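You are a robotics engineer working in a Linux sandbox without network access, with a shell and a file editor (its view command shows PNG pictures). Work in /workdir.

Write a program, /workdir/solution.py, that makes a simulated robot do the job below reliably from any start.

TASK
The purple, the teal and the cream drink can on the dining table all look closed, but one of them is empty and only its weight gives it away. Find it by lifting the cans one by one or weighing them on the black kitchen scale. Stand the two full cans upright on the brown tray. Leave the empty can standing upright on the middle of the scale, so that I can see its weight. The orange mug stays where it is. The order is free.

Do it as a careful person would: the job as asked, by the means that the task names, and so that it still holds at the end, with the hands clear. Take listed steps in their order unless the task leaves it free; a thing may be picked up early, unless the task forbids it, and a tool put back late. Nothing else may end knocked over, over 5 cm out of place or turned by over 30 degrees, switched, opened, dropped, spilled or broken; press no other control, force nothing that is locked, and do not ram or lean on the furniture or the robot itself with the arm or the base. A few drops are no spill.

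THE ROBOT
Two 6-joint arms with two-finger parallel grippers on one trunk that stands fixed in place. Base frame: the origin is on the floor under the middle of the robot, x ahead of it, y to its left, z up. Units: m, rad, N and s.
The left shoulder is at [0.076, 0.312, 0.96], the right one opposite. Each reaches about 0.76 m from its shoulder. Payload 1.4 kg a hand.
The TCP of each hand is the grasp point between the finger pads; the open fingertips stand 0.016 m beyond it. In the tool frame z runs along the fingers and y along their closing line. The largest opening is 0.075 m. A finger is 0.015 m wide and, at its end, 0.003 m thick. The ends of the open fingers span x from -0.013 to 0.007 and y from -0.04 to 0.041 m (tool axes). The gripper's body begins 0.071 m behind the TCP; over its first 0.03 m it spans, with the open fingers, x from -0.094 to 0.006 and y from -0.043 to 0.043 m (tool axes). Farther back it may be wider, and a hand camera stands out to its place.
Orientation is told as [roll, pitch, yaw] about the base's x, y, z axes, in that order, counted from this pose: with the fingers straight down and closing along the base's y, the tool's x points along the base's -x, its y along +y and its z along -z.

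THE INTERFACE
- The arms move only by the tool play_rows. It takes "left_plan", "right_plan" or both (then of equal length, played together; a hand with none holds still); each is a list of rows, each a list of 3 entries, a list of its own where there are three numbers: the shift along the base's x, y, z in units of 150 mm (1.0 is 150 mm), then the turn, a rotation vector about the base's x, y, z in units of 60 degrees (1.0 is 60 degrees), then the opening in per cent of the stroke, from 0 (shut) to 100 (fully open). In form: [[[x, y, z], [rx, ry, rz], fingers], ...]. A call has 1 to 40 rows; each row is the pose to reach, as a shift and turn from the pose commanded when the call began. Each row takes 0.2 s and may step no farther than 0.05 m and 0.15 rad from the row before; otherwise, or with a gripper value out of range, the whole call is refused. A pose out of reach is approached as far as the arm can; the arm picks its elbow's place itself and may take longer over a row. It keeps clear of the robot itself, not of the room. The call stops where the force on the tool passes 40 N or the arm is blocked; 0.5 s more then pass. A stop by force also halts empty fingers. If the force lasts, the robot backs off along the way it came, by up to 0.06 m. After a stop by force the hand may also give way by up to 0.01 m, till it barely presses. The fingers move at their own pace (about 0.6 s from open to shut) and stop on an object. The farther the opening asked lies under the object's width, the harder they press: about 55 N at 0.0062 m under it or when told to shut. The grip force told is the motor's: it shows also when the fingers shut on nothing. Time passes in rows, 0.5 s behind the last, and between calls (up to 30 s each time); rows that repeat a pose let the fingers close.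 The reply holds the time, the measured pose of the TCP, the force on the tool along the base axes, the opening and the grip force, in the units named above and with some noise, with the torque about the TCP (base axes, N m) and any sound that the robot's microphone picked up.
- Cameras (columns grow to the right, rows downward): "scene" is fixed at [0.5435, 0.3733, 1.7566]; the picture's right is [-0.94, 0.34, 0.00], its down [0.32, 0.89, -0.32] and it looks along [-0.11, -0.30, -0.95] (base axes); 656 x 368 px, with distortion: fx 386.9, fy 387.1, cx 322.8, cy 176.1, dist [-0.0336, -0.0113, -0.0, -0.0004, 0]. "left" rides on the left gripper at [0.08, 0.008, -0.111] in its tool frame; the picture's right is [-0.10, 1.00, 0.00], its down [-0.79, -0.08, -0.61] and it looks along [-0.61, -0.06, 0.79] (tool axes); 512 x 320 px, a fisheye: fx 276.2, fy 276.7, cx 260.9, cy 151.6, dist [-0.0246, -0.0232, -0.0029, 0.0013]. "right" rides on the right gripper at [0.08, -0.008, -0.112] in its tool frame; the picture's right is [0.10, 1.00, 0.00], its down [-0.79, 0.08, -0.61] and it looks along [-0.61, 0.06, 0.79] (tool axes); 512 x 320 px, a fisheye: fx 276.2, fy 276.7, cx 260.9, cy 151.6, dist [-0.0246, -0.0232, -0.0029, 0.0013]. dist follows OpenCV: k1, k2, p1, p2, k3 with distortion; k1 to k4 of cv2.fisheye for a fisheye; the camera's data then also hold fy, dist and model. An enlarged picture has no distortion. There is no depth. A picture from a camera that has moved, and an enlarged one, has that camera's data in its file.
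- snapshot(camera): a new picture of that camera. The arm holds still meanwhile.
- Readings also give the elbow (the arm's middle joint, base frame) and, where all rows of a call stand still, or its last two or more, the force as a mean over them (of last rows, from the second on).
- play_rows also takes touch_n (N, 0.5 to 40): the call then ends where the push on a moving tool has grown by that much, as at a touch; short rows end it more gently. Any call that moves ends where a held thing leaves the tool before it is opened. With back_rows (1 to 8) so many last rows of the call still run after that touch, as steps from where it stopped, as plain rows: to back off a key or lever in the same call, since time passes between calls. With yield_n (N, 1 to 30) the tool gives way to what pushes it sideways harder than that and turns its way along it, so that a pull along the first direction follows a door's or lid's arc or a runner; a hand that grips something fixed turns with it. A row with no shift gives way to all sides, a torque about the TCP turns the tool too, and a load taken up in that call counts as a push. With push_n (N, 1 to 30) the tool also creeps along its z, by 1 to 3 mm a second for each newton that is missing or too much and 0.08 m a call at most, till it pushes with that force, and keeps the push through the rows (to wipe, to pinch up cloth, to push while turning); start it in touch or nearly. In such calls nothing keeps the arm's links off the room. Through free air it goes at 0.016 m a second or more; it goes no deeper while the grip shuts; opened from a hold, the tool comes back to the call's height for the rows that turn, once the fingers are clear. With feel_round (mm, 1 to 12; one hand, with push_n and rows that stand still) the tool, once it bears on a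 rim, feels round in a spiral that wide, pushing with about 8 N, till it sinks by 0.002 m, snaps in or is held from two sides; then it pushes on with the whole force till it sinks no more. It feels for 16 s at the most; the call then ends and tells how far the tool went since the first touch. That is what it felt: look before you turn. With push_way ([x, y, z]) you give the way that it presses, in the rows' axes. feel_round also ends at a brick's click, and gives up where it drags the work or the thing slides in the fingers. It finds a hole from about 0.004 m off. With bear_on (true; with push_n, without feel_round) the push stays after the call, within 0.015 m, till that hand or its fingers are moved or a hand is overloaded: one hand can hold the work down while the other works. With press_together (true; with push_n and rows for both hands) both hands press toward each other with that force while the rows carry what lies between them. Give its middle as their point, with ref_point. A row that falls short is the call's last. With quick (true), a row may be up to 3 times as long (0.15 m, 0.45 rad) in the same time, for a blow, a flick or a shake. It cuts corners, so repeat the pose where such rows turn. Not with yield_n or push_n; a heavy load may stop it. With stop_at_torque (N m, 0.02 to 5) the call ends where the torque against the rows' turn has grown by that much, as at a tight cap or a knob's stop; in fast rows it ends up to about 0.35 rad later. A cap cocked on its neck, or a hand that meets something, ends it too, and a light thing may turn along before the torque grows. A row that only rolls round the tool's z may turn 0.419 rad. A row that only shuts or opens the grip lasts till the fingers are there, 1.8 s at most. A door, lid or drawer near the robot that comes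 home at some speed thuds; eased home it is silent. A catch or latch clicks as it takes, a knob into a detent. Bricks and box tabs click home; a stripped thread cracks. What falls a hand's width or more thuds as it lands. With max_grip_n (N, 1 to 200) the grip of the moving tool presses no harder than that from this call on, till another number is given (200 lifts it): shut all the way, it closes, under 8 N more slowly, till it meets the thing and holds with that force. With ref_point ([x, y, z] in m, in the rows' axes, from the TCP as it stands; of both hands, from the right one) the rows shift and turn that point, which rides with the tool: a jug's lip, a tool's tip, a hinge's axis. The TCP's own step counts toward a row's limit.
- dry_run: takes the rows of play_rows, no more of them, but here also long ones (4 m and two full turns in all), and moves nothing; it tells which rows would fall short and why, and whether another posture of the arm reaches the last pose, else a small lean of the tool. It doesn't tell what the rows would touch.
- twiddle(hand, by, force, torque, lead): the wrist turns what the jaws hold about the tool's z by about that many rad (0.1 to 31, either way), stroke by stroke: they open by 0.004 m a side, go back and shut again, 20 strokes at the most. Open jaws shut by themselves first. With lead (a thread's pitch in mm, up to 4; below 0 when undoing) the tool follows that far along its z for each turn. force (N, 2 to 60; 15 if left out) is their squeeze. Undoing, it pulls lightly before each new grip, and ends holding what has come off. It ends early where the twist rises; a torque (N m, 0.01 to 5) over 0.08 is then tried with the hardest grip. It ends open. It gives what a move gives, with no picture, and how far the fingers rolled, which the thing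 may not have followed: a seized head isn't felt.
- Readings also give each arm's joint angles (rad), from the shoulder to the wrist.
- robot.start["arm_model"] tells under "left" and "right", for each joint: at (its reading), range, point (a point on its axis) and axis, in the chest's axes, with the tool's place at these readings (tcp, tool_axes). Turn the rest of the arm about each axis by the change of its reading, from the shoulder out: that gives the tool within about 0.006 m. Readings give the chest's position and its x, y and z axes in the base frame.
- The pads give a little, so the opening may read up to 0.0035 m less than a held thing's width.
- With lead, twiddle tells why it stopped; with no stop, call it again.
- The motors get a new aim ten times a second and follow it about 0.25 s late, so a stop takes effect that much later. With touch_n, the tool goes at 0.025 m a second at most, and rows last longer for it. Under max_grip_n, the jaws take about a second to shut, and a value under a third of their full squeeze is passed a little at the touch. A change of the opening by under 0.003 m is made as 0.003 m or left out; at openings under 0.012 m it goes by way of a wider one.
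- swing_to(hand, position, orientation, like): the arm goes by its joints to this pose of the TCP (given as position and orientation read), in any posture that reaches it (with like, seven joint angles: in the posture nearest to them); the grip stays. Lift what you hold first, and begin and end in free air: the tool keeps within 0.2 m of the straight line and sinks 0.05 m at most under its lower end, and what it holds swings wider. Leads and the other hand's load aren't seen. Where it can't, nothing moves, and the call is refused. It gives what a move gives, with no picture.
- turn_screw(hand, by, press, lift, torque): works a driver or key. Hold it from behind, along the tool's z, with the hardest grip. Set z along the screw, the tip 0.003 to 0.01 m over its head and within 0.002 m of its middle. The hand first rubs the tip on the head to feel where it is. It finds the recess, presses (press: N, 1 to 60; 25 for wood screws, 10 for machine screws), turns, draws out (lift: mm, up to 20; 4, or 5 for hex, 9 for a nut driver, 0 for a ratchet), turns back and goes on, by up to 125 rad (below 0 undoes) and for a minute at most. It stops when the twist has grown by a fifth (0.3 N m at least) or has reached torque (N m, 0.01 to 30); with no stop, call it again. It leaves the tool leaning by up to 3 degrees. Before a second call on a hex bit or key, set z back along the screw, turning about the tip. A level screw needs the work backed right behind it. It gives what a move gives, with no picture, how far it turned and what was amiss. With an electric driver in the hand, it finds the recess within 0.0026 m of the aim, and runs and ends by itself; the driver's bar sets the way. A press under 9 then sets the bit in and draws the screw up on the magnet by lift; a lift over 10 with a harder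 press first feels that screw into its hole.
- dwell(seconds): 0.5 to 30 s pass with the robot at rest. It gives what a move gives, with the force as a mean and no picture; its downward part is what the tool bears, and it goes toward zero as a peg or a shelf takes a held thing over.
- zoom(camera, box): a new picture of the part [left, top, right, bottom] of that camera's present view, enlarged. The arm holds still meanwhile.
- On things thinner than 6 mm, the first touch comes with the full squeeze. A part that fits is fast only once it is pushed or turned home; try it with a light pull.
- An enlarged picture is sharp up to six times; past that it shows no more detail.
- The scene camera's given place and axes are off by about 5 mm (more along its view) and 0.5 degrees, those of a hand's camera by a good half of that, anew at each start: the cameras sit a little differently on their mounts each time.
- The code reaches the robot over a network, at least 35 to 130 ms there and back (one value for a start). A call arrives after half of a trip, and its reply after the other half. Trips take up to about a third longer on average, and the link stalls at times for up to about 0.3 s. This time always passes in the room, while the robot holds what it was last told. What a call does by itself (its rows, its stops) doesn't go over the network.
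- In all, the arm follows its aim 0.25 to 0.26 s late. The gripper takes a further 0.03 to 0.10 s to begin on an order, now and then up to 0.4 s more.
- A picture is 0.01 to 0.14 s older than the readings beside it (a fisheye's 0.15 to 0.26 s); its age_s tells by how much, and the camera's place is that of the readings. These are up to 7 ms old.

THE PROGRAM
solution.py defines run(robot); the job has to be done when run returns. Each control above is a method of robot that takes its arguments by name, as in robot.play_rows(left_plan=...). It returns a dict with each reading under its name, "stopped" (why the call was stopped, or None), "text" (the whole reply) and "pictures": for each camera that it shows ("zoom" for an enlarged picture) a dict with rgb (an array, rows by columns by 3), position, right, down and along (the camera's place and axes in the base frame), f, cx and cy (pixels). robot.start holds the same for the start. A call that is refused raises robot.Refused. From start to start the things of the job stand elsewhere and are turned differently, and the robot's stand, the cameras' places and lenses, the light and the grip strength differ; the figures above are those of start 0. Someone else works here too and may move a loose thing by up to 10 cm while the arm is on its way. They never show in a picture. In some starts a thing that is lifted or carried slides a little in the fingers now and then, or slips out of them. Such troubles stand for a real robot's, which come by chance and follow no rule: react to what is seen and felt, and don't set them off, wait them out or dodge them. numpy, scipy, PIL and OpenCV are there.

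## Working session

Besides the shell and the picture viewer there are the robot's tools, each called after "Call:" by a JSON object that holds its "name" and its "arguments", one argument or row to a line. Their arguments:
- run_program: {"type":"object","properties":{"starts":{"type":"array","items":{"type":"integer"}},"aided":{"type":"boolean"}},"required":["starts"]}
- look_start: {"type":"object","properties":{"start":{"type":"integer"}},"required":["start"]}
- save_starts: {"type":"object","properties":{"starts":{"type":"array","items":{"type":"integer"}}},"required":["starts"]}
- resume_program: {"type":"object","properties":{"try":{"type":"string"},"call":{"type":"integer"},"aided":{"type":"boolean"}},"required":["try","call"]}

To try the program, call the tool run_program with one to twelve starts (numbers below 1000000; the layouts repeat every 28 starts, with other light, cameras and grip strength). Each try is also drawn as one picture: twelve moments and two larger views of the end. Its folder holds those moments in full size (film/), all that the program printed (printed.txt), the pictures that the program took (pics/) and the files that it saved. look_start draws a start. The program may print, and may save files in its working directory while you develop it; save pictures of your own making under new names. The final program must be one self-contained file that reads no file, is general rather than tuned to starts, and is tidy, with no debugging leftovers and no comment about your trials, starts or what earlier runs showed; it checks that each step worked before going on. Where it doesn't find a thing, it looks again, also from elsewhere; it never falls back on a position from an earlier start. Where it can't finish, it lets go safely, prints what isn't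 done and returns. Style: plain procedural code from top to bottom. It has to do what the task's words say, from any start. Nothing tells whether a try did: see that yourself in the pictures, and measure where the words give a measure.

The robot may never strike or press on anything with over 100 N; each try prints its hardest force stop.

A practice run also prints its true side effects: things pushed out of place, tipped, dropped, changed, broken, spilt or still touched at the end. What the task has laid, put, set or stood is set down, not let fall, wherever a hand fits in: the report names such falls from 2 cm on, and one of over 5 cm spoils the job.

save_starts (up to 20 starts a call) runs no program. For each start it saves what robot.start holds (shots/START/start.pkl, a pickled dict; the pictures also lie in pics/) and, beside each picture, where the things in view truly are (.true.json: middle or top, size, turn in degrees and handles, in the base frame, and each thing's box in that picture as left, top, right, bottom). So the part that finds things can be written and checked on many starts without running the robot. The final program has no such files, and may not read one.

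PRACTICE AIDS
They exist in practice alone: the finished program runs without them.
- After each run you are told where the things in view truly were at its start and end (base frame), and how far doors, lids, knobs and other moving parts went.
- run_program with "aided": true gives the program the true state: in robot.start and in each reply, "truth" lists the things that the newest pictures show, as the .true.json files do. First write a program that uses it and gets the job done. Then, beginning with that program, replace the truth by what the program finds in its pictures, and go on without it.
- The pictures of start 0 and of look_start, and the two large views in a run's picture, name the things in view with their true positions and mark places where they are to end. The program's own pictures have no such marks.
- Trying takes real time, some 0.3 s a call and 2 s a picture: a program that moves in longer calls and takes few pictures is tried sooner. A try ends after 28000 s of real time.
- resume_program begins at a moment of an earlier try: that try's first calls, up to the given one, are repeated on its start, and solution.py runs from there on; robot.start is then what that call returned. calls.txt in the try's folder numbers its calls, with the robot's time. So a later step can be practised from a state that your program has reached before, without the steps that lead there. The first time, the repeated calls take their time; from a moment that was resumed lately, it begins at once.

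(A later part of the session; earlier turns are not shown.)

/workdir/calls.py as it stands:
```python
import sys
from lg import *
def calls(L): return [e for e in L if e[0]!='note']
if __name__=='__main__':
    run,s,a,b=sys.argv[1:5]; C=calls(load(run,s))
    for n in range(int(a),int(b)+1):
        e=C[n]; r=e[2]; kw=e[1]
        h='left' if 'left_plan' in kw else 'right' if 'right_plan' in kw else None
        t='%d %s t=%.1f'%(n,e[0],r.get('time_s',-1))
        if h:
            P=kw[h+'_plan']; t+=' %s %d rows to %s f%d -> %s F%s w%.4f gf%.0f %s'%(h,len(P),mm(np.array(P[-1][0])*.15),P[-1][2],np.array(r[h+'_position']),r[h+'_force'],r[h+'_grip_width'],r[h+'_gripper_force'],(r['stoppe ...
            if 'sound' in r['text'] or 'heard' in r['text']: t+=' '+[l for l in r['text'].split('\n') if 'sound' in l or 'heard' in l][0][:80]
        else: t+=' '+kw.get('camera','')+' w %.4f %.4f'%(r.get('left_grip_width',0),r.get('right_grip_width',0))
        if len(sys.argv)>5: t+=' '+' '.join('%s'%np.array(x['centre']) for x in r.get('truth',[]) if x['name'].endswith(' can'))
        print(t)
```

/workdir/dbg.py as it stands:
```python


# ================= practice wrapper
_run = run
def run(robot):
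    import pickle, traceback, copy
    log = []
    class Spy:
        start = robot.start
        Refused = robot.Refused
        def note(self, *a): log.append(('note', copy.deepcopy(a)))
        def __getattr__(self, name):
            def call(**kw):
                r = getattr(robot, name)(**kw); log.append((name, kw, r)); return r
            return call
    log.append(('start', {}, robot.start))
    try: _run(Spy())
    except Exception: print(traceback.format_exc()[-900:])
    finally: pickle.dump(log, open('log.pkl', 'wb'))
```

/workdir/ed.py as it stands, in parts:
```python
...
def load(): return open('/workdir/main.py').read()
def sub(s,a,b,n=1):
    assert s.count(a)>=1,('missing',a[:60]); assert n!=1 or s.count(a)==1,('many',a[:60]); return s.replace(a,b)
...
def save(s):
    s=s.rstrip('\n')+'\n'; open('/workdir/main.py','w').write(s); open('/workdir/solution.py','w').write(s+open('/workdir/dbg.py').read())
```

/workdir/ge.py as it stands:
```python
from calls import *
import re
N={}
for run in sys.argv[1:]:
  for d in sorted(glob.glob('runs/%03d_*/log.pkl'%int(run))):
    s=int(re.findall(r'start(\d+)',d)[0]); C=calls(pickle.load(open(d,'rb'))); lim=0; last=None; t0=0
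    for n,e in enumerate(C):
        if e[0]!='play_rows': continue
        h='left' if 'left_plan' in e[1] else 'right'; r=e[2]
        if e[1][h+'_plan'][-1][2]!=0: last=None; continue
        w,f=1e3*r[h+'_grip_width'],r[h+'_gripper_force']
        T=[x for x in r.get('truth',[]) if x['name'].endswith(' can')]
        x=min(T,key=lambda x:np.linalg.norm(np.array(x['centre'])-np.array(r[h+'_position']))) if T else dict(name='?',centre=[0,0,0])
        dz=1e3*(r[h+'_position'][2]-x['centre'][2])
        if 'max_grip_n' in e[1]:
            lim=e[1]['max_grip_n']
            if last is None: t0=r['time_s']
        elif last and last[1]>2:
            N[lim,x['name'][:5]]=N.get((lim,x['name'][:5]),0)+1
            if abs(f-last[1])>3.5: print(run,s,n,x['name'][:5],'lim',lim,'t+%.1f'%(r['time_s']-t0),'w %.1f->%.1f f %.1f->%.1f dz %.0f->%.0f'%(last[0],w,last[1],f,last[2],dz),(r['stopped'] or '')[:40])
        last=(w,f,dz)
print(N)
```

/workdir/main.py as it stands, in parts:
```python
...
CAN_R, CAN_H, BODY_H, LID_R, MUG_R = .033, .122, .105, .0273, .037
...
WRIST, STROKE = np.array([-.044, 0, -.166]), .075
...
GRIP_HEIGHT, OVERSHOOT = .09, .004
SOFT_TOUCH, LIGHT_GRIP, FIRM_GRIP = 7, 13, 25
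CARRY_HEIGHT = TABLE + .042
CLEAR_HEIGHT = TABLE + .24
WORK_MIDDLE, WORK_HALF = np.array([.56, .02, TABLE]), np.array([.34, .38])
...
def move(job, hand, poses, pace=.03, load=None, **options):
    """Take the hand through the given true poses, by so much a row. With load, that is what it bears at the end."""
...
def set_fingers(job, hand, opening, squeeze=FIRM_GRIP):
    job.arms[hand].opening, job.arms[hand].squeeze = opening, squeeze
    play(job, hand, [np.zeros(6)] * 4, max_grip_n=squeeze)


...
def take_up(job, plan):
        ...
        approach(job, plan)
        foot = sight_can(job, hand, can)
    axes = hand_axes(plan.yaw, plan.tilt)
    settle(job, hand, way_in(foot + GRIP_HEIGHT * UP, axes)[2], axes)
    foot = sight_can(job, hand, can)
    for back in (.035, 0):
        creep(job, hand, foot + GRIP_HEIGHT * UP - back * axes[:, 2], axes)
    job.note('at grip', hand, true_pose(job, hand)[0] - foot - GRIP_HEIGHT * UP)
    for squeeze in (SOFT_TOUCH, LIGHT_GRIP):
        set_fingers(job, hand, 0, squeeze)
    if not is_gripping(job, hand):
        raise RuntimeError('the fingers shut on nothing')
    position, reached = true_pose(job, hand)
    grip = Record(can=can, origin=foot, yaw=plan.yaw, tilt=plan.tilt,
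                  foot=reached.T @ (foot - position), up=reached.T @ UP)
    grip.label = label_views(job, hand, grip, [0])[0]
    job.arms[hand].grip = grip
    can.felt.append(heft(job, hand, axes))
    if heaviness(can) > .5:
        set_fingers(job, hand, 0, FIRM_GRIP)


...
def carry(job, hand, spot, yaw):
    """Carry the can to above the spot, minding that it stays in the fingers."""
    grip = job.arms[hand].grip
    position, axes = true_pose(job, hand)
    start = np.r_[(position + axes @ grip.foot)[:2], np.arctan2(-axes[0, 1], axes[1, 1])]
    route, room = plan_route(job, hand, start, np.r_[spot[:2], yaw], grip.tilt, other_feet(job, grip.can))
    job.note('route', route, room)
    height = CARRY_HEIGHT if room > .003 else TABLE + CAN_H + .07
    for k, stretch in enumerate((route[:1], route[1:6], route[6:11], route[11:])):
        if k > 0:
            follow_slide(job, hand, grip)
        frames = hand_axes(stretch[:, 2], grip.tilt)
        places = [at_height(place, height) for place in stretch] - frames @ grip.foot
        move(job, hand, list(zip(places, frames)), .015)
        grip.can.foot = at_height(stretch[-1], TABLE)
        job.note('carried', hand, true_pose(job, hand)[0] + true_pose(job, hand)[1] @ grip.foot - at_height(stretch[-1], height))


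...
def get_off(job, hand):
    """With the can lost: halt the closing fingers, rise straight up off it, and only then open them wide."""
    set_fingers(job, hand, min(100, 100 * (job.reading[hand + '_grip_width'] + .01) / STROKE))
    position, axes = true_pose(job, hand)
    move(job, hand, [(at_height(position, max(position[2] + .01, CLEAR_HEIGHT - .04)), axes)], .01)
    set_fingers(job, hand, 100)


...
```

Call:
{"name": "resume_program", "arguments": {
  "try": "025_start239",
  "call": 28,
  "aided": true
}}

```text
start 239: the program ran to its end; ended at 49 s after 3 calls; force stops 0; side effects: none; picture: runs/029_start239/film.png
truly, at the start (base frame, m): drink can middle [0.434, 0.252, 0.808], turned -102.0 degrees; amenity tray middle [0.656, 0.182, 0.758], turned 178.0 degrees; drink can middle [0.427, -0.092, 0.808], turned -53.0 degrees; empty can middle [0.445, 0.109, 0.808], turned -12.0 degrees; kitchen scale pan top [0.58, -0.081, 0.765], turned 180.0 degrees; kitchen scale tare button middle [0.525, 0.023, 0.766], slid to -0.0 (shut 0.0, open 0.002); kitchen scale middle [0.58, -0.063, 0.756], turned 180.0 degrees
truly, at the end (base frame, m): drink can middle [0.47, 0.241, 0.808], turned -104.0 degrees; amenity tray middle [0.656, 0.182, 0.758], turned 178.0 degrees; drink can middle [0.427, -0.092, 0.808], turned -53.0 degrees; empty can middle [0.445, 0.109, 0.808], turned -12.0 degrees; kitchen scale pan top [0.58, -0.081, 0.765], turned 180.0 degrees; kitchen scale tare button middle [0.525, 0.023, 0.766], slid to -0.0 (shut 0.0, open 0.002); kitchen scale middle [0.58, -0.063, 0.756], turned 180.0 degrees; mug middle [0.811, -0.043, 0.793], turned 180.0 degrees
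truly, parts that move: kitchen scale tare button slides from 0 (shut) to 2 (open) mm: -0 at the start, -0 to -0 on the way, -0 at the end
t44.6 [0.4411, 0.2532, 0.8861] 0.0652 23.0 [0.435, 0.253, 0.849] 2 
t47.8 [0.4966, 0.2352, 0.9071] 0.0614 0.0 [0.47, 0.241, 0.808] 0 in row 12 (left hand): the h
t49.4 [0.4967, 0.2353, 0.9071] 0.0614 0.0 [0.47, 0.241, 0.808] 0
```

```bash
cd /workdir && python mk.py 25 239 29 4.5 1 -12
```

```text
(no output)
```

Call:
{"name": "resume_program", "arguments": {
  "try": "025_start239",
  "call": 28,
  "aided": true
}}

```text
start 239: the program ran to its end; ended at 49 s after 3 calls; force stops 0; side effects: none; picture: runs/030_start239/film.png
truly, at the start (base frame, m): drink can middle [0.434, 0.252, 0.808], turned -102.0 degrees; amenity tray middle [0.656, 0.182, 0.758], turned 178.0 degrees; drink can middle [0.427, -0.092, 0.808], turned -53.0 degrees; empty can middle [0.445, 0.109, 0.808], turned -12.0 degrees; kitchen scale pan top [0.58, -0.081, 0.765], turned 180.0 degrees; kitchen scale tare button middle [0.525, 0.023, 0.766], slid to -0.0 (shut 0.0, open 0.002); kitchen scale middle [0.58, -0.063, 0.756], turned 180.0 degrees
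truly, at the end (base frame, m): drink can middle [0.49, 0.235, 0.808], turned -103.0 degrees; amenity tray middle [0.656, 0.182, 0.758], turned 178.0 degrees; drink can middle [0.427, -0.092, 0.808], turned -53.0 degrees; empty can middle [0.445, 0.109, 0.808], turned -12.0 degrees; kitchen scale pan top [0.58, -0.081, 0.765], turned 180.0 degrees; kitchen scale tare button middle [0.525, 0.023, 0.766], slid to -0.0 (shut 0.0, open 0.002); kitchen scale middle [0.58, -0.063, 0.756], turned 180.0 degrees; mug middle [0.811, -0.043, 0.793], turned 180.0 degrees
truly, parts that move: kitchen scale tare button slides from 0 (shut) to 2 (open) mm: -0 at the start, -0 to -0 on the way, -0 at the end
t44.6 [0.444, 0.253, 0.8844] 0.0652 23.0 [0.438, 0.253, 0.848] 3 
t47.2 [0.5359, 0.2212, 0.9002] 0.0605 0.1 [0.49, 0.235, 0.808] 0 in row 9 (left hand): the he
t48.8 [0.5359, 0.2212, 0.9001] 0.0605 0.0 [0.49, 0.235, 0.808] 0
```

```bash
cd /workdir && python mk.py 25 239 29 4.5 1 0 180
```

```text
(no output)
```

Call:
{"name": "resume_program", "arguments": {
  "try": "025_start239",
  "call": 28,
  "aided": true
}}

```text
start 239: the program ran to its end; ended at 49 s after 3 calls; force stops 0; side effects: none; picture: runs/031_start239/film.png
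truly, at the start (base frame, m): drink can middle [0.434, 0.252, 0.808], turned -102.0 degrees; amenity tray middle [0.656, 0.182, 0.758], turned 178.0 degrees; drink can middle [0.427, -0.092, 0.808], turned -53.0 degrees; empty can middle [0.445, 0.109, 0.808], turned -12.0 degrees; kitchen scale pan top [0.58, -0.081, 0.765], turned 180.0 degrees; kitchen scale tare button middle [0.525, 0.023, 0.766], slid to -0.0 (shut 0.0, open 0.002); kitchen scale middle [0.58, -0.063, 0.756], turned 180.0 degrees
truly, at the end (base frame, m): drink can middle [0.403, 0.265, 0.808], turned -103.0 degrees; amenity tray middle [0.656, 0.182, 0.758], turned 178.0 degrees; drink can middle [0.427, -0.092, 0.808], turned -53.0 degrees; empty can middle [0.445, 0.109, 0.808], turned -12.0 degrees; kitchen scale pan top [0.58, -0.081, 0.765], turned 180.0 degrees; kitchen scale tare button middle [0.525, 0.023, 0.766], slid to -0.0 (shut 0.0, open 0.002); kitchen scale middle [0.58, -0.063, 0.756], turned 180.0 degrees
truly, parts that move: kitchen scale tare button slides from 0 (shut) to 2 (open) mm: -0 at the start, -0 to -0 on the way, -0 at the end
t44.6 [0.4411, 0.2532, 0.8861] 0.0652 23.0 [0.435, 0.253, 0.849] 2 
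t47.0 [0.3929, 0.2762, 0.9128] 0.0614 0.0 [0.403, 0.265, 0.808] 0 in row 8 (left hand): the he
t48.5 [0.3929, 0.2762, 0.9128] 0.0614 0.0 [0.403, 0.265, 0.808] 0
```

```bash
cd /workdir && cat ed.py && cat > e15.py <<'E'
from ed import *
s=load()
s=sub(s,"SOFT_TOUCH, LIGHT_GRIP, FIRM_GRIP = 7, 13, 25\n","SOFT_TOUCH, LIGHT_GRIP, FIRM_GRIP = 7, 13, 25\nHOLD_OPENING = 100 * (2 * CAN_R - .005) / STROKE  # so that the fingers don't snap at the top of a can that slips\n")
s=sub(s,"""    for squeeze in (SOFT_TOUCH, LIGHT_GRIP):
        set_fingers(job, hand, 0, squeeze)
""","""    set_fingers(job, hand, 0, SOFT_TOUCH)
    set_fingers(job, hand, HOLD_OPENING, LIGHT_GRIP)
""")
s=sub(s,"set_fingers(job, hand, 0, FIRM_GRIP)","set_fingers(job, hand, HOLD_OPENING, FIRM_GRIP)")
s=sub(s,'''"""Carry the can to above the spot, minding that it stays in the fingers."""''','''"""Carry the can to above the spot, so low and slowly that it lands upright if it slips."""''')
s=sub(s,"enumerate((route[:1], route[1:6], route[6:11], route[11:]))","enumerate(np.split(route, [1, 5, 9, 13]))")
s=sub(s,"move(job, hand, list(zip(places, frames)), .015)","move(job, hand, list(zip(places, frames)), .006)")
s=sub(s,'''"""With the can lost: halt the closing fingers, rise straight up off it, and only then open them wide."""''','''"""With the can lost: loosen the fingers, rise straight up off it, and only then open them wide."""''')
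save(s)
E
python e15.py; diff <(cat main.py dbg.py) solution.py | head
```

```text
import re
def load(): return open('/workdir/main.py').read()
def sub(s,a,b,n=1):
    assert s.count(a)>=1,('missing',a[:60]); assert n!=1 or s.count(a)==1,('many',a[:60]); return s.replace(a,b)
def fn(s,name,new):
    m=re.search(r'^def %s\(.*?(?=^\S|\Z)'%name,s,re.S|re.M); assert m,name
    return s[:m.start()]+(new.strip('\n')+'\n\n\n' if new.strip() else '')+s[m.end():]
def save(s):
    s=s.rstrip('\n')+'\n'; open('/workdir/main.py','w').write(s); open('/workdir/solution.py','w').write(s+open('/workdir/dbg.py').read())
```

Call:
{"name": "run_program", "arguments": {
  "starts": [236,239,232,207,220,205,202,215,31,36,64,92],
  "aided": true
}}

```text
start 236: the program ran to its end; ended at 219 s after 151 calls; force stops 0; side effects: none; picture: runs/032_start236/film.png
truly, at the start (base frame, m): drink can middle [0.383, 0.151, 0.808], turned -104.0 degrees; amenity tray middle [0.608, 0.191, 0.758], turned 15.0 degrees; drink can middle [0.356, -0.04, 0.808], turned -118.0 degrees; empty can middle [0.4, 0.057, 0.808], turned -180.0 degrees; kitchen scale pan top [0.58, -0.081, 0.765], turned 180.0 degrees; kitchen scale tare button middle [0.525, 0.023, 0.766], slid to -0.0 (shut 0.0, open 0.002); kitchen scale middle [0.58, -0.063, 0.756], turned 180.0 degrees
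truly, at the end (base frame, m): drink can middle [0.651, 0.203, 0.813], turned -55.0 degrees; amenity tray middle [0.608, 0.191, 0.758], turned 15.0 degrees; drink can middle [0.563, 0.171, 0.813], turned -73.0 degrees; empty can middle [0.589, -0.075, 0.826], turned -136.0 degrees; kitchen scale pan top [0.58, -0.081, 0.765], turned -180.0 degrees
truly, parts that move: kitchen scale tare button slides from 0 (shut) to 2 (open) mm: -0 at the start, -0 to -0 on the way, -0 at the end
Done: the full cans stand on the tray and the empty one on the scale.

start 239: the program ran to its end; ended at 247 s after 167 calls; force stops 0; side effects: none; picture: runs/032_start239/film.png
truly, at the start (base frame, m): drink can middle [0.434, 0.252, 0.808], turned -102.0 degrees; amenity tray middle [0.656, 0.182, 0.758], turned 178.0 degrees; drink can middle [0.427, -0.092, 0.808], turned -53.0 degrees; empty can middle [0.445, 0.109, 0.808], turned -12.0 degrees; kitchen scale pan top [0.58, -0.081, 0.765], turned 180.0 degrees; kitchen scale tare button middle [0.525, 0.023, 0.766], slid to -0.0 (shut 0.0, open 0.002); kitchen scale middle [0.58, -0.063, 0.756], turned 180.0 degrees
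truly, at the end (base frame, m): drink can middle [0.711, 0.176, 0.813], turned -73.0 degrees; amenity tray middle [0.656, 0.182, 0.758], turned 178.0 degrees; drink can middle [0.613, 0.184, 0.813], turned -20.0 degrees; empty can middle [0.583, -0.079, 0.826], turned -17.0 degrees; kitchen scale pan top [0.58, -0.081, 0.765], turned -180.0 degrees
truly, parts that move: kitchen scale tare button slides from 0 (shut) to 2 (open) mm: -0 at the start, -0 to -0 on the way, -0 at the end
Setback: the can is not where it was seen
Done: the full cans stand on the tray and the empty one on the scale.

start 232: the program ran to its end; ended at 244 s after 167 calls; force stops 0; side effects: none; picture: runs/032_start232/film.png
truly, at the start (base frame, m): drink can middle [0.337, 0.153, 0.808], turned 161.0 degrees; amenity tray middle [0.547, 0.137, 0.758], turned 1.0 degrees; drink can middle [0.352, -0.206, 0.808], turned 106.0 degrees; empty can middle [0.407, -0.071, 0.808], turned -8.0 degrees; kitchen scale pan top [0.58, -0.181, 0.765], turned 180.0 degrees; kitchen scale tare button middle [0.525, -0.077, 0.766], slid to -0.0 (shut 0.0, open 0.002); kitchen scale middle [0.58, -0.163, 0.756], turned 180.0 degrees
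truly, at the end (base frame, m): drink can middle [0.576, 0.142, 0.813], turned -169.0 degrees; amenity tray middle [0.561, 0.138, 0.758], turned 1.0 degrees; drink can middle [0.486, 0.132, 0.813], turned 156.0 degrees; empty can middle [0.577, -0.176, 0.826], turned -29.0 degrees; kitchen scale pan top [0.58, -0.181, 0.765], turned 180.0 degrees
truly, parts that move: kitchen scale tare button slides from 0 (shut) to 2 (open) mm: -0 at the start, -0 to -0 on the way, -0 at the end
Setback: the can is not where it was seen
Done: the full cans stand on the tray and the empty one on the scale.

start 207: the program ran to its end; ended at 366 s after 276 calls; force stops 0; side effects: drink can tipped; drink can was dropped, not set down; picture: runs/032_start207/film.png
truly, at the start (base frame, m): drink can middle [0.33, 0.115, 0.808], turned -107.0 degrees; amenity tray middle [0.65, 0.165, 0.758], turned -164.0 degrees; drink can middle [0.306, -0.124, 0.808], turned -111.0 degrees; empty can middle [0.403, -0.095, 0.808], turned 180.0 degrees; kitchen scale pan top [0.58, -0.131, 0.765], turned 180.0 degrees; kitchen scale tare button middle [0.525, -0.027, 0.766], slid to -0.0 (shut 0.0, open 0.002); kitchen scale middle [0.58, -0.113, 0.756], turned 180.0 degrees
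truly, at the end (base frame, m): drink can middle [0.446, 0.09, 0.78], turned -74.0 degrees; amenity tray middle [0.65, 0.165, 0.758], turned -164.0 degrees; drink can middle [0.306, -0.124, 0.808], turned -111.0 degrees; empty can middle [0.403, -0.095, 0.808], turned 180.0 degrees; kitchen scale pan top [0.58, -0.131, 0.765], turned 180.0 degrees
truly, parts that move: kitchen scale tare button slides from 0 (shut) to 2 (open) mm: -0 at the start, -0 to -0 on the way, -0 at the end
Setback: the can slipped out of the fingers
Setback: the can slipped out of the fingers
Setback: only 2 of the cans were found standing
Setback: only 2 of the cans were found standing
Setback: only 2 of the cans were found standing
Setback: only 2 of the cans were found standing
Not done: the empty can was not seen standing on the middle of the scale.
Not done: 2 of the full cans not seen standing on the tray.

start 220: the program ran to its end; ended at 250 s after 165 calls; force stops 0; side effects: none; picture: runs/032_start220/film.png
truly, at the start (base frame, m): drink can middle [0.308, 0.189, 0.808], turned 169.0 degrees; amenity tray middle [0.656, 0.171, 0.758], turned -169.0 degrees; drink can middle [0.375, -0.154, 0.808], turned 2.0 degrees; empty can middle [0.382, 0.021, 0.808], turned -107.0 degrees; kitchen scale pan top [0.58, -0.081, 0.765], turned 180.0 degrees; kitchen scale tare button middle [0.525, 0.023, 0.766], slid to -0.0 (shut 0.0, open 0.002); kitchen scale middle [0.58, -0.063, 0.756], turned 180.0 degrees
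truly, at the end (base frame, m): drink can middle [0.702, 0.19, 0.813], turned -164.0 degrees; amenity tray middle [0.656, 0.171, 0.758], turned -169.0 degrees; drink can middle [0.612, 0.161, 0.813], turned 44.0 degrees; empty can middle [0.58, -0.078, 0.826], turned -150.0 degrees; kitchen scale pan top [0.58, -0.081, 0.765], turned 180.0 degrees
truly, parts that move: kitchen scale tare button slides from 0 (shut) to 2 (open) mm: -0 at the start, -0 to -0 on the way, -0 at the end
Setback: the can is not where it was seen
Done: the full cans stand on the tray and the empty one on the scale.

start 205: the program ran to its end; ended at 301 s after 200 calls; force stops 0; side effects: none; picture: runs/032_start205/film.png
truly, at the start (base frame, m): drink can middle [0.33, 0.172, 0.808], turned -89.0 degrees; amenity tray middle [0.73, 0.136, 0.758], turned -174.0 degrees; drink can middle [0.431, -0.055, 0.808], turned -122.0 degrees; empty can middle [0.326, 0.057, 0.808], turned 14.0 degrees; kitchen scale pan top [0.58, -0.131, 0.765], turned -180.0 degrees; kitchen scale tare button middle [0.525, -0.027, 0.766], slid to -0.0 (shut 0.0, open 0.002); kitchen scale middle [0.58, -0.113, 0.756], turned -180.0 degrees
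truly, at the end (base frame, m): drink can middle [0.741, 0.147, 0.813], turned -42.0 degrees; amenity tray middle [0.73, 0.136, 0.758], turned -174.0 degrees; drink can middle [0.669, 0.115, 0.813], turned -65.0 degrees; empty can middle [0.578, -0.127, 0.826], turned -23.0 degrees
truly, parts that move: kitchen scale tare button slides from 0 (shut) to 2 (open) mm: -0 at the start, -0 to -0 on the way, -0 at the end
Done: the full cans stand on the tray and the empty one on the scale.

start 202: the program ran to its end; ended at 229 s after 154 calls; force stops 0; side effects: none; picture: runs/032_start202/film.png
truly, at the start (base frame, m): drink can middle [0.496, 0.126, 0.808], turned -140.0 degrees; amenity tray middle [0.7, 0.215, 0.758], turned 11.0 degrees; drink can middle [0.485, -0.077, 0.808], turned -140.0 degrees; empty can middle [0.381, 0.035, 0.808], turned -134.0 degrees; kitchen scale pan top [0.63, -0.081, 0.765], turned 180.0 degrees; kitchen scale tare button middle [0.575, 0.023, 0.766], slid to -0.0 (shut 0.0, open 0.002)
truly, at the end (base frame, m): drink can middle [0.748, 0.222, 0.813], turned -105.0 degrees; amenity tray middle [0.7, 0.215, 0.758], turned 11.0 degrees; drink can middle [0.653, 0.201, 0.813], turned -108.0 degrees; empty can middle [0.635, -0.084, 0.826], turned -149.0 degrees; kitchen scale pan top [0.63, -0.081, 0.765], turned 180.0 degrees
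truly, parts that move: kitchen scale tare button slides from 0 (shut) to 2 (open) mm: -0 at the start, -0 to -0 on the way, -0 at the end
Done: the full cans stand on the tray and the empty one on the scale.

start 215: the program ran to its end; ended at 244 s after 171 calls; force stops 0; side effects: none; picture: runs/032_start215/film.png
truly, at the start (base frame, m): drink can middle [0.387, 0.234, 0.808], turned -25.0 degrees; amenity tray middle [0.631, 0.192, 0.758], turned 10.0 degrees; drink can middle [0.429, -0.088, 0.808], turned 151.0 degrees; empty can middle [0.33, 0.103, 0.808], turned 107.0 degrees; kitchen scale pan top [0.58, -0.081, 0.765], turned 180.0 degrees; kitchen scale tare button middle [0.525, 0.023, 0.766], slid to -0.0 (shut 0.0, open 0.002); kitchen scale middle [0.58, -0.063, 0.756], turned 180.0 degrees
truly, at the end (base frame, m): drink can middle [0.672, 0.197, 0.813], turned -3.0 degrees; amenity tray middle [0.631, 0.192, 0.758], turned 10.0 degrees; drink can middle [0.582, 0.175, 0.813], turned 179.0 degrees; empty can middle [0.583, -0.083, 0.826], turned 88.0 degrees; kitchen scale pan top [0.58, -0.081, 0.765], turned 180.0 degrees
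truly, parts that move: kitchen scale tare button slides from 0 (shut) to 2 (open) mm: -0 at the start, -0 to -0 on the way, -0 at the end
Setback: the can is not where it was seen
Done: the full cans stand on the tray and the empty one on the scale.

start 31: the program ran to its end; ended at 292 s after 192 calls; force stops 0; side effects: none; picture: runs/032_start31/film.png
truly, at the start (base frame, m): drink can middle [0.364, 0.114, 0.808], turned 86.0 degrees; amenity tray middle [0.66, 0.15, 0.758], turned -1.0 degrees; drink can middle [0.472, -0.122, 0.808], turned -109.0 degrees; empty can middle [0.413, -0.003, 0.808], turned -56.0 degrees; kitchen scale pan top [0.63, -0.131, 0.765], turned 180.0 degrees; kitchen scale tare button middle [0.575, -0.027, 0.766], slid to -0.0 (shut 0.0, open 0.002); kitchen scale middle [0.63, -0.113, 0.756], turned 180.0 degrees
truly, at the end (base frame, m): drink can middle [0.696, 0.143, 0.813], turned 141.0 degrees; amenity tray middle [0.66, 0.15, 0.758], turned -1.0 degrees; drink can middle [0.596, 0.144, 0.813], turned -79.0 degrees; empty can middle [0.625, -0.131, 0.826], turned -40.0 degrees; kitchen scale pan top [0.63, -0.131, 0.765], turned 180.0 degrees
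truly, parts that move: kitchen scale tare button slides from 0 (shut) to 2 (open) mm: -0 at the start, -0 to -0 on the way, -0 at the end
Setback: the can is not where it was seen
Setback: the can slipped out of the fingers
Done: the full cans stand on the tray and the empty one on the scale.

start 36: the program ran to its end; ended at 270 s after 175 calls; force stops 0; side effects: none; picture: runs/032_start36/film.png
truly, at the start (base frame, m): drink can middle [0.337, 0.153, 0.808], turned 161.0 degrees; amenity tray middle [0.547, 0.137, 0.758], turned 1.0 degrees; drink can middle [0.352, -0.206, 0.808], turned 106.0 degrees; empty can middle [0.407, -0.071, 0.808], turned -8.0 degrees; kitchen scale pan top [0.58, -0.181, 0.765], turned 180.0 degrees; kitchen scale tare button middle [0.525, -0.077, 0.766], slid to -0.0 (shut 0.0, open 0.002); kitchen scale middle [0.58, -0.163, 0.756], turned 180.0 degrees
truly, at the end (base frame, m): drink can middle [0.578, 0.139, 0.813], turned -179.0 degrees; amenity tray middle [0.547, 0.137, 0.758], turned 1.0 degrees; drink can middle [0.488, 0.134, 0.813], turned 155.0 degrees; empty can middle [0.579, -0.186, 0.826], turned 29.0 degrees; kitchen scale pan top [0.58, -0.181, 0.765], turned 180.0 degrees
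truly, parts that move: kitchen scale tare button slides from 0 (shut) to 2 (open) mm: -0 at the start, -0 to -0 on the way, -0 at the end
Setback: the can is not where it was seen
Done: the full cans stand on the tray and the empty one on the scale.

start 64: the program ran to its end; ended at 251 s after 173 calls; force stops 0; side effects: none; picture: runs/032_start64/film.png
truly, at the start (base frame, m): drink can middle [0.337, 0.153, 0.808], turned 161.0 degrees; amenity tray middle [0.547, 0.137, 0.758], turned 1.0 degrees; drink can middle [0.352, -0.206, 0.808], turned 106.0 degrees; empty can middle [0.407, -0.071, 0.808], turned -8.0 degrees; kitchen scale pan top [0.58, -0.181, 0.765], turned 180.0 degrees; kitchen scale tare button middle [0.525, -0.077, 0.766], slid to -0.0 (shut 0.0, open 0.002); kitchen scale middle [0.58, -0.163, 0.756], turned 180.0 degrees
truly, at the end (base frame, m): drink can middle [0.588, 0.139, 0.813], turned -174.0 degrees; amenity tray middle [0.547, 0.137, 0.758], turned 1.0 degrees; drink can middle [0.497, 0.133, 0.813], turned 148.0 degrees; empty can middle [0.583, -0.181, 0.826], turned -33.0 degrees; kitchen scale pan top [0.58, -0.181, 0.765], turned 180.0 degrees
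truly, parts that move: kitchen scale tare button slides from 0 (shut) to 2 (open) mm: -0 at the start, -0 to -0 on the way, -0 at the end
Setback: the can is not where it was seen
Done: the full cans stand on the tray and the empty one on the scale.

start 92: the program ran to its end; ended at 320 s after 212 calls; force stops 0; side effects: none; picture: runs/032_start92/film.png
truly, at the start (base frame, m): drink can middle [0.337, 0.153, 0.808], turned 161.0 degrees; amenity tray middle [0.547, 0.137, 0.758], turned 1.0 degrees; drink can middle [0.352, -0.206, 0.808], turned 106.0 degrees; empty can middle [0.407, -0.071, 0.808], turned -8.0 degrees; kitchen scale pan top [0.58, -0.181, 0.765], turned 180.0 degrees; kitchen scale tare button middle [0.525, -0.077, 0.766], slid to -0.0 (shut 0.0, open 0.002); kitchen scale middle [0.58, -0.163, 0.756], turned 180.0 degrees
truly, at the end (base frame, m): drink can middle [0.59, 0.135, 0.813], turned 153.0 degrees; amenity tray middle [0.547, 0.137, 0.758], turned 1.0 degrees; drink can middle [0.493, 0.136, 0.813], turned 144.0 degrees; empty can middle [0.577, -0.183, 0.826], turned -20.0 degrees; kitchen scale pan top [0.58, -0.181, 0.765], turned 180.0 degrees
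truly, parts that move: kitchen scale tare button slides from 0 (shut) to 2 (open) mm: -0 at the start, -0 to -0 on the way, -0 at the end
Setback: the can slipped out of the fingers
Setback: the can slipped out of the fingers
Done: the full cans stand on the tray and the empty one on the scale.
```

```bash
cd /workdir && sed -i 's/if e\[1\]\[h+._plan.\]\[-1\]\[2\]!=0: last=None; continue/if e[1][h+"_plan"][-1][2] not in (0,) and abs(e[1][h+"_plan"][-1][2]-81.33)>.01: last=None; continue/' ge.py && python ge.py 32 | cut -c1-130; python calls.py 32 207 20 34 t | cut -c1-170; python lg.py 32 207 setback slide heft| head -20
```

```text
32 207 29 drink lim 13 t+4.5 w 65.3->65.8 f 13.7->0.1 dz 33->83 
32 207 64 drink lim 25 t+17.3 w 64.7->61.4 f 24.6->0.1 dz 33->129 stopped in row 14 (left hand): the held 
32 232 37 drink lim 13 t+3.4 w 65.1->66.3 f 10.7->0.9 dz 27->51 
32 31 40 drink lim 13 t+4.7 w 65.1->63.2 f 11.5->0.1 dz 15->71 
32 36 30 drink lim 13 t+3.3 w 65.8->66.4 f 11.3->0.1 dz 30->56 
32 64 92 empty lim 13 t+3.4 w 63.6->64.2 f 13.1->8.9 dz 43->44 
32 92 30 drink lim 25 t+11.6 w 64.8->61.2 f 21.7->0.1 dz 26->82 stopped in row 11 (left hand): the held 
32 92 61 drink lim 25 t+9.9 w 64.0->60.5 f 21.3->0.1 dz 34->89 stopped in row 4 (left hand): the held t
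{(13, 'drink'): 54, (25, 'drink'): 362, (13, 'empty'): 195}
20 snapshot t=-1.0 left w 0.0000 0.0000 [0.33  0.115 0.808] [ 0.306 -0.124  0.808] [ 0.403 -0.095  0.808]
21 play_rows t=31.1 left 3 rows to   16  -30  -31 f100 -> [0.313 0.145 0.869] F[1.2, 1.8, -1.1] w0.0750 gf0  [0.33  0.115 0.808] [ 0.306 -0.124  0.808] [ 0.403 -0.095  0.
22 snapshot t=-1.0 left w 0.0000 0.0000 [0.33  0.115 0.808] [ 0.306 -0.124  0.808] [ 0.403 -0.095  0.808]
23 play_rows t=33.2 left 4 rows to   12  -17   -4 f100 -> [0.32  0.13  0.861] F[-0.9, 2.2, 0.6] w0.0750 gf0  [0.33  0.115 0.808] [ 0.306 -0.124  0.808] [ 0.403 -0.095  0.
24 play_rows t=35.4 left 8 rows to   17  -24  -21 f100 -> [0.337 0.106 0.841] F[-2.8, 2.2, 1.5] w0.0750 gf0  [0.33  0.115 0.808] [ 0.306 -0.124  0.808] [ 0.403 -0.095  0.
25 play_rows t=37.5 left 4 rows to    0    0    0 f0 -> [0.337 0.105 0.84 ] F[-2.0, 0.8, 2.0] w0.0656 gf6  [0.331 0.115 0.808] [ 0.306 -0.124  0.808] [ 0.403 -0.095  0.80
26 play_rows t=39.1 left 4 rows to    0    0    0 f81 -> [0.337 0.105 0.84 ] F[-2.1, 0.6, 2.6] w0.0653 gf14  [0.331 0.115 0.808] [ 0.306 -0.124  0.808] [ 0.403 -0.095  0.
27 snapshot t=-1.0 left w 0.0000 0.0000 [0.331 0.115 0.808] [ 0.306 -0.124  0.808] [ 0.403 -0.095  0.808]
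28 play_rows t=40.7 left 5 rows to    7   -5   36 f81 -> [0.333 0.109 0.857] F[0.5, -0.1, -7.5] w0.0653 gf14  [0.326 0.12  0.824] [ 0.306 -0.124  0.808] [ 0.403 -0.095  0
29 play_rows t=42.0 left 4 rows to    3   -5   21 f81 -> [0.346 0.099 0.891] F[-0.3, -0.5, -2.5] w0.0658 gf0  [0.331 0.114 0.808] [ 0.306 -0.124  0.808] [ 0.403 -0.095  0
30 dwell t=44.1  w 0.0626 0.0750 [0.33  0.113 0.808] [ 0.306 -0.124  0.808] [ 0.403 -0.095  0.808]
31 play_rows t=45.7 left 4 rows to    0    0    0 f96 -> [0.348 0.097 0.895] F[0.7, -1.4, -1.2] w0.0726 gf0  [0.33  0.113 0.808] [ 0.306 -0.124  0.808] [ 0.403 -0.095  0.
32 play_rows t=47.5 left 6 rows to   -1    1   55 f96 -> [0.347 0.097 0.949] F[1.9, 0.6, -3.2] w0.0726 gf0  [0.33  0.113 0.808] [ 0.306 -0.124  0.808] [ 0.403 -0.095  0.8
33 play_rows t=48.8 left 4 rows to    0    0    0 f100 -> [0.347 0.097 0.95 ] F[0.8, 0.7, -2.4] w0.0726 gf0  [0.33  0.113 0.808] [ 0.306 -0.124  0.808] [ 0.403 -0.095  0.
34 play_rows t=50.4 left 5 rows to   -9   15   16 f100 -> [0.338 0.11  0.965] F[-0.4, -1.2, -2.7] w0.0726 gf0  [0.33  0.113 0.808] [ 0.306 -0.124  0.808] [ 0.403 -0.095  
28 heft left W 3.42 F[0.5, -0.1, -7.5] w 0.0653 at   -4    4   17
30 setback the can slipped out of the fingers
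54 heft left W 3.69 F[-1.1, 2.3, -7.0] w 0.0649 at   -4    5   17
55 heft left W 3.19 F[1.2, 0.2, -7.7] w 0.0649 at   -0   -0   35
61 slide 0.001 0.82541174
63 slide 0.0 0.80300343
64 setback the can slipped out of the fingers
123 setback only 2 of the cans were found standing
175 setback only 2 of the cans were found standing
225 setback only 2 of the cans were found standing
276 setback only 2 of the cans were found standing
```

```bash
cd /workdir && python calls.py 32 207 52 68 t | cut -c1-175; python - <<'E'
from calls import *
C=calls(load(32,207))
for n in (62,64,65,66,67,68,69):
    print(n,C[n][0],C[n][2].get('left_orientation'),[ (t['centre'],t['tilt'],t['yaw']) for t in C[n][2]['truth'] if 'can' in t['name']][0])
print(np.array([r[0] for r in C[64][1]['left_plan']])[::3]*150)
E
```

```text
52 play_rows t=82.3 left 4 rows to    0    0    0 f81 -> [0.339 0.101 0.839] F[-1.2, 1.4, -0.1] w0.0649 gf15  [0.332 0.115 0.808] [ 0.306 -0.124  0.808] [ 0.403 -0.095  0.808]
53 snapshot t=-1.0 left w 0.0000 0.0000 [0.332 0.115 0.808] [ 0.306 -0.124  0.808] [ 0.403 -0.095  0.808]
54 play_rows t=83.9 left 5 rows to    7   -4   36 f81 -> [0.335 0.106 0.856] F[-1.1, 2.3, -7.0] w0.0649 gf14  [0.327 0.119 0.824] [ 0.306 -0.124  0.808] [ 0.403 -0.095  0.808]
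55 play_rows t=85.2 left 4 rows to    2   -5   21 f81 -> [0.339 0.101 0.875] F[1.2, 0.2, -7.7] w0.0649 gf14  [0.331 0.114 0.842] [ 0.306 -0.124  0.808] [ 0.403 -0.095  0.808]
56 play_rows t=86.6 left 4 rows to    0    0    0 f81 -> [0.339 0.101 0.875] F[0.7, 0.5, -7.2] w0.0647 gf24  [0.331 0.114 0.842] [ 0.306 -0.124  0.808] [ 0.403 -0.095  0.808]
57 snapshot t=-1.0 scene w 0.0000 0.0000 [0.331 0.114 0.842] [ 0.306 -0.124  0.808] [ 0.403 -0.095  0.808]
58 zoom t=-1.0 scene w 0.0000 0.0000 [0.331 0.114 0.842] [ 0.306 -0.124  0.808] [ 0.403 -0.095  0.808]
59 zoom t=-1.0 scene w 0.0000 0.0000 [0.331 0.114 0.842] [ 0.306 -0.124  0.808] [ 0.403 -0.095  0.808]
60 play_rows t=89.1 left 2 rows to    0    0    7 f81 -> [0.339 0.101 0.881] F[0.1, -0.2, -6.8] w0.0647 gf25  [0.331 0.114 0.849] [ 0.306 -0.124  0.808] [ 0.403 -0.095  0.808]
61 snapshot t=-1.0 left w 0.0000 0.0000 [0.331 0.114 0.849] [ 0.306 -0.124  0.808] [ 0.403 -0.095  0.808]
62 play_rows t=94.5 left 24 rows to  143   12   -1 f81 -> [0.479 0.108 0.883] F[-5.4, 1.7, -3.2] w0.0647 gf25  [0.471 0.119 0.85 ] [ 0.306 -0.124  0.808] [ 0.403 -0.095  0.808
63 snapshot t=-1.0 left w 0.0000 0.0000 [0.471 0.119 0.85 ] [ 0.306 -0.124  0.808] [ 0.403 -0.095  0.808]
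64 play_rows t=98.3 left 24 rows to  141    7    8 f81 -> [0.57  0.104 0.909] F[0.3, -1.1, 0.0] w0.0614 gf0 stopped in row 14 (left hand): the held  [0.446 0.09  0.78 ] [ 0.30
65 play_rows t=99.9 left 4 rows to    0    0    0 f95 -> [0.57  0.105 0.909] F[-1.3, -0.2, 0.2] w0.0714 gf0  [0.446 0.09  0.78 ] [ 0.306 -0.124  0.808] [ 0.403 -0.095  0.808]
66 play_rows t=101.4 left 5 rows to   -0    0   53 f95 -> [0.568 0.105 0.951] F[-1.3, -0.9, -3.5] w0.0714 gf0  [0.446 0.09  0.78 ] [ 0.306 -0.124  0.808] [ 0.403 -0.095  0.808
67 play_rows t=102.8 left 4 rows to    0    0    0 f100 -> [0.569 0.106 0.953] F[0.5, 0.4, -2.6] w0.0750 gf0  [0.446 0.09  0.78 ] [ 0.306 -0.124  0.808] [ 0.403 -0.095  0.808]
68 play_rows t=104.3 left 5 rows to  -17   10    9 f100 -> [0.555 0.113 0.968] F[4.5, -1.8, -0.6] w0.0750 gf0  [0.446 0.09  0.78 ] [ 0.306 -0.124  0.808] [ 0.403 -0.095  0.808
62 play_rows [0.12, -0.967, -0.834] ([0.471, 0.119, 0.85], 1, -98.0)
64 play_rows [0.151, -1.043, -0.752] ([0.446, 0.09, 0.78], 90, -74.0)
65 play_rows [0.151, -1.043, -0.752] ([0.446, 0.09, 0.78], 90, -74.0)
66 play_rows [0.153, -1.044, -0.754] ([0.446, 0.09, 0.78], 90, -74.0)
67 play_rows [0.154, -1.047, -0.754] ([0.446, 0.09, 0.78], 90, -74.0)
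68 play_rows [0.156, -1.045, -0.759] ([0.446, 0.09, 0.78], 90, -74.0)
69 play_rows [0.161, -1.051, -0.761] ([0.446, 0.09, 0.78], 90, -74.0)
[[  5.951   0.148   0.384]
 [ 23.793   0.585   1.564]
 [ 41.578   1.195   2.65 ]
 [ 59.266   2.165   3.505]
 [ 76.932   3.128   4.397]
 [ 94.572   4.083   5.324]
 [112.184   5.035   6.284]
 [129.764   5.982   7.274]]
```

```bash
cd /workdir && python lg.py 32 232 setback slide heft touch | head -12; python lg.py 32 36 setback slide heft touch | head -10; python - <<'E'
from calls import *
for s,a,b in ((232,36,54),(36,29,46)):
  C=calls(load(32,s))
  for n in range(a,b):
    r=C[n][2]
    if C[n][0]=='snapshot': continue
    print(n,C[n][0],r.get('left_position'),r.get('left_force'),r.get('left_grip_width'),[ (t['centre'],t['tilt']) for t in r['truth'] if 'can' in t['name']][0],[t['centre'] for t in r['truth'] if 'tray' in t['name']])
E
```

```text
16 setback the can is not where it was seen
38 heft left W 2.27 F[1.0, 0.3, 1.0] w 0.0651 at    1   -2   25
39 heft left W 2.63 F[-1.8, 0.8, -7.2] w 0.0651 at   -5    2   30
43 slide 0.021 0.23997624
45 slide 0.022 0.4096493
47 slide 0.002 0.6853199
49 slide 0.001 0.91653585
52 slide 0.003 0.7344661
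61 touch [12.8  7.4  2.2 -1.  -2.5 -3.3 -3.9 -4.2]     2   -1   -4
85 heft right W 0.97 F[0.7, -0.2, -2.6] w 0.0640 at    6    3   27
86 heft right W 0.50 F[4.2, 2.8, -2.1] w 0.0640 at    1    0   37
90 slide 0.0 0.85559905
31 heft left W 2.01 F[1.3, 0.6, -3.6] w 0.0647 at    3   -3   26
32 heft left W 2.46 F[0.1, -2.2, -8.2] w 0.0647 at   -5    2   29
36 slide 0.023 0.3065892
38 slide 0.004 0.8245349
40 slide 0.0 0.9171906
42 slide 0.0 0.96572167
45 slide 0.0 0.9496959
56 touch [15.2 11.3  8.3  3.4  0.3 -4.2 -4.8 -4.4 -4.8 -5.4]     2   -2   -5
72 setback the can is not where it was seen
94 heft left W 0.25 F[0.4, 0.0, -2.9] w 0.0638 at    5   -6   35
37 play_rows [0.3376, 0.1463, 0.8596] [-0.6, -0.6, -2.8] 0.0663 ([0.333, 0.153, 0.809], 1) [[0.547, 0.137, 0.758]]
38 dwell [0.3375, 0.1461, 0.8596] [1.0, 0.3, 1.0] 0.0651 ([0.333, 0.153, 0.809], 2) [[0.547, 0.137, 0.758]]
39 play_rows [0.3317, 0.1509, 0.8649] [-1.8, 0.8, -7.2] 0.0651 ([0.326, 0.159, 0.814], 2) [[0.547, 0.137, 0.758]]
40 play_rows [0.3328, 0.1519, 0.8653] [-0.5, 0.0, -5.1] 0.0651 ([0.327, 0.159, 0.814], 2) [[0.547, 0.137, 0.758]]
42 play_rows [0.3337, 0.152, 0.8793] [2.0, -1.5, -5.5] 0.0651 ([0.329, 0.158, 0.828], 1) [[0.547, 0.137, 0.758]]
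44 play_rows [0.4235, 0.1229, 0.8769] [-5.6, 1.5, -3.0] 0.0651 ([0.412, 0.132, 0.827], 10) [[0.552, 0.137, 0.758]]
46 play_rows [0.542, 0.0966, 0.9016] [-7.6, 3.3, -4.5] 0.0651 ([0.532, 0.106, 0.849], 7) [[0.561, 0.138, 0.758]]
48 play_rows [0.5621, 0.1163, 0.902] [-4.8, 2.0, -6.3] 0.0651 ([0.55, 0.123, 0.849], 8) [[0.561, 0.138, 0.758]]
50 play_rows [0.5872, 0.1376, 0.9039] [-4.0, -0.4, -4.9] 0.0647 ([0.576, 0.142, 0.848], 5) [[0.561, 0.138, 0.758]]
53 play_rows [0.5828, 0.1381, 0.89] [11.5, -4.6, -4.1] 0.0647 ([0.571, 0.143, 0.833], 6) [[0.561, 0.138, 0.758]]
30 play_rows [0.3405, 0.1433, 0.8642] [-0.1, -0.3, -3.6] 0.0664 ([0.335, 0.152, 0.808], 0) [[0.547, 0.137, 0.758]]
31 dwell [0.3403, 0.1433, 0.8642] [1.3, 0.6, -3.6] 0.0647 ([0.335, 0.153, 0.808], 0) [[0.547, 0.137, 0.758]]
32 play_rows [0.3329, 0.1487, 0.8672] [0.1, -2.2, -8.2] 0.0647 ([0.325, 0.157, 0.811], 2) [[0.547, 0.137, 0.758]]
33 play_rows [0.3336, 0.1488, 0.8681] [-0.5, 0.4, -5.0] 0.0645 ([0.326, 0.157, 0.812], 1) [[0.547, 0.137, 0.758]]
35 play_rows [0.3314, 0.1509, 0.8817] [1.8, -1.0, -6.0] 0.0645 ([0.325, 0.16, 0.825], 0) [[0.547, 0.137, 0.758]]
37 play_rows [0.4326, 0.1217, 0.904] [-4.5, 1.8, -4.8] 0.0634 ([0.425, 0.13, 0.847], 2) [[0.547, 0.137, 0.758]]
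39 play_rows [0.5359, 0.0907, 0.9087] [-7.9, 4.3, -5.3] 0.0634 ([0.528, 0.098, 0.85], 2) [[0.547, 0.137, 0.758]]
41 play_rows [0.5625, 0.1116, 0.9106] [-7.4, 3.0, -5.2] 0.0634 ([0.553, 0.118, 0.853], 2) [[0.547, 0.137, 0.758]]
43 play_rows [0.5916, 0.1334, 0.9115] [-1.9, 1.1, -4.6] 0.0634 ([0.582, 0.138, 0.853], 2) [[0.547, 0.137, 0.758]]
```

```bash
cd /workdir && cat > sl2.py <<'E'
from calls import *
import re
rows=[]
for run in sys.argv[1:]:
  for d in sorted(glob.glob('runs/%03d_*/log.pkl'%int(run))):
    s=int(re.findall(r'start(\d+)',d)[0]); L=pickle.load(open(d,'rb')); first=False; n=0; dz0=None; dzl=None
    for e in L:
        if e[0]!='note':
            n+=e[0]!='start'
            if e[0]=='play_rows':
                h='left' if 'left_plan' in e[1] else 'right'; r=e[2]
                T=[x for x in r.get('truth',[]) if x['name'].endswith(' can')]
                if T:
                    x=min(T,key=lambda x:np.linalg.norm(np.array(x['centre'])-np.array(r[h+'_position'])))
                    dz=1e3*(r[h+'_position'][2]-x['centre'][2])
            continue
        k,*a=e[1]
        if k=='at grip': first=True; dz0=dz
        if k=='slide': rows.append((run,s,n,first,a[0]*1e3,a[1],dz-dz0)); first=False; dz0=dz
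R=np.array([r[3:] for r in rows],float)
for f in (1,0):
    Q=R[R[:,0]==f]; print('first' if f else 'later',len(Q),'likeness pct',np.percentile(Q[:,2],[0,1,5,25,50]),'slide pct',np.percentile(Q[:,1],[0,5,50,95,99]))
for r in rows:
    if r[5]<.42 or r[4]>7: print(r[:4],'%.0f like %.2f true %.0f'%r[4:])
E
python sl2.py 20 21 22 23 24 25 32
```

```text
first 215 likeness pct [0.201 0.313 0.647 0.793 0.845] slide pct [-1.    0.    1.    2.   18.46]
later 650 likeness pct [0.314 0.37  0.52  0.729 0.813] slide pct [-3.   -1.    0.    3.    7.51]
('20', 1025, 28, False) 10 like 0.68 true 9
('20', 1037, 58, False) 1 like 0.33 true 4
('21', 202, 77, False) 0 like 0.39 true -0
('21', 206, 69, False) 3 like 0.31 true 0
('21', 211, 87, False) 8 like 0.40 true 5
('22', 205, 152, False) 8 like 0.36 true 5
('23', 212, 123, False) 9 like 0.59 true 3
('24', 220, 31, False) 2 like 0.33 true 6
('24', 225, 35, False) 1 like 0.34 true 4
('24', 227, 36, False) 7 like 0.38 true 7
('25', 230, 73, False) 0 like 0.34 true -0
('25', 232, 43, True) 20 like 0.20 true 24
('25', 232, 45, False) 22 like 0.44 true -1
('25', 232, 135, True) 9 like 0.35 true 9
('25', 233, 37, False) 8 like 0.62 true -30
('32', 232, 43, True) 21 like 0.24 true 24
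('32', 232, 45, False) 22 like 0.41 true -1
('32', 36, 36, True) 23 like 0.31 true 27
('32', 64, 146, False) 2 like 0.31 true 1
```

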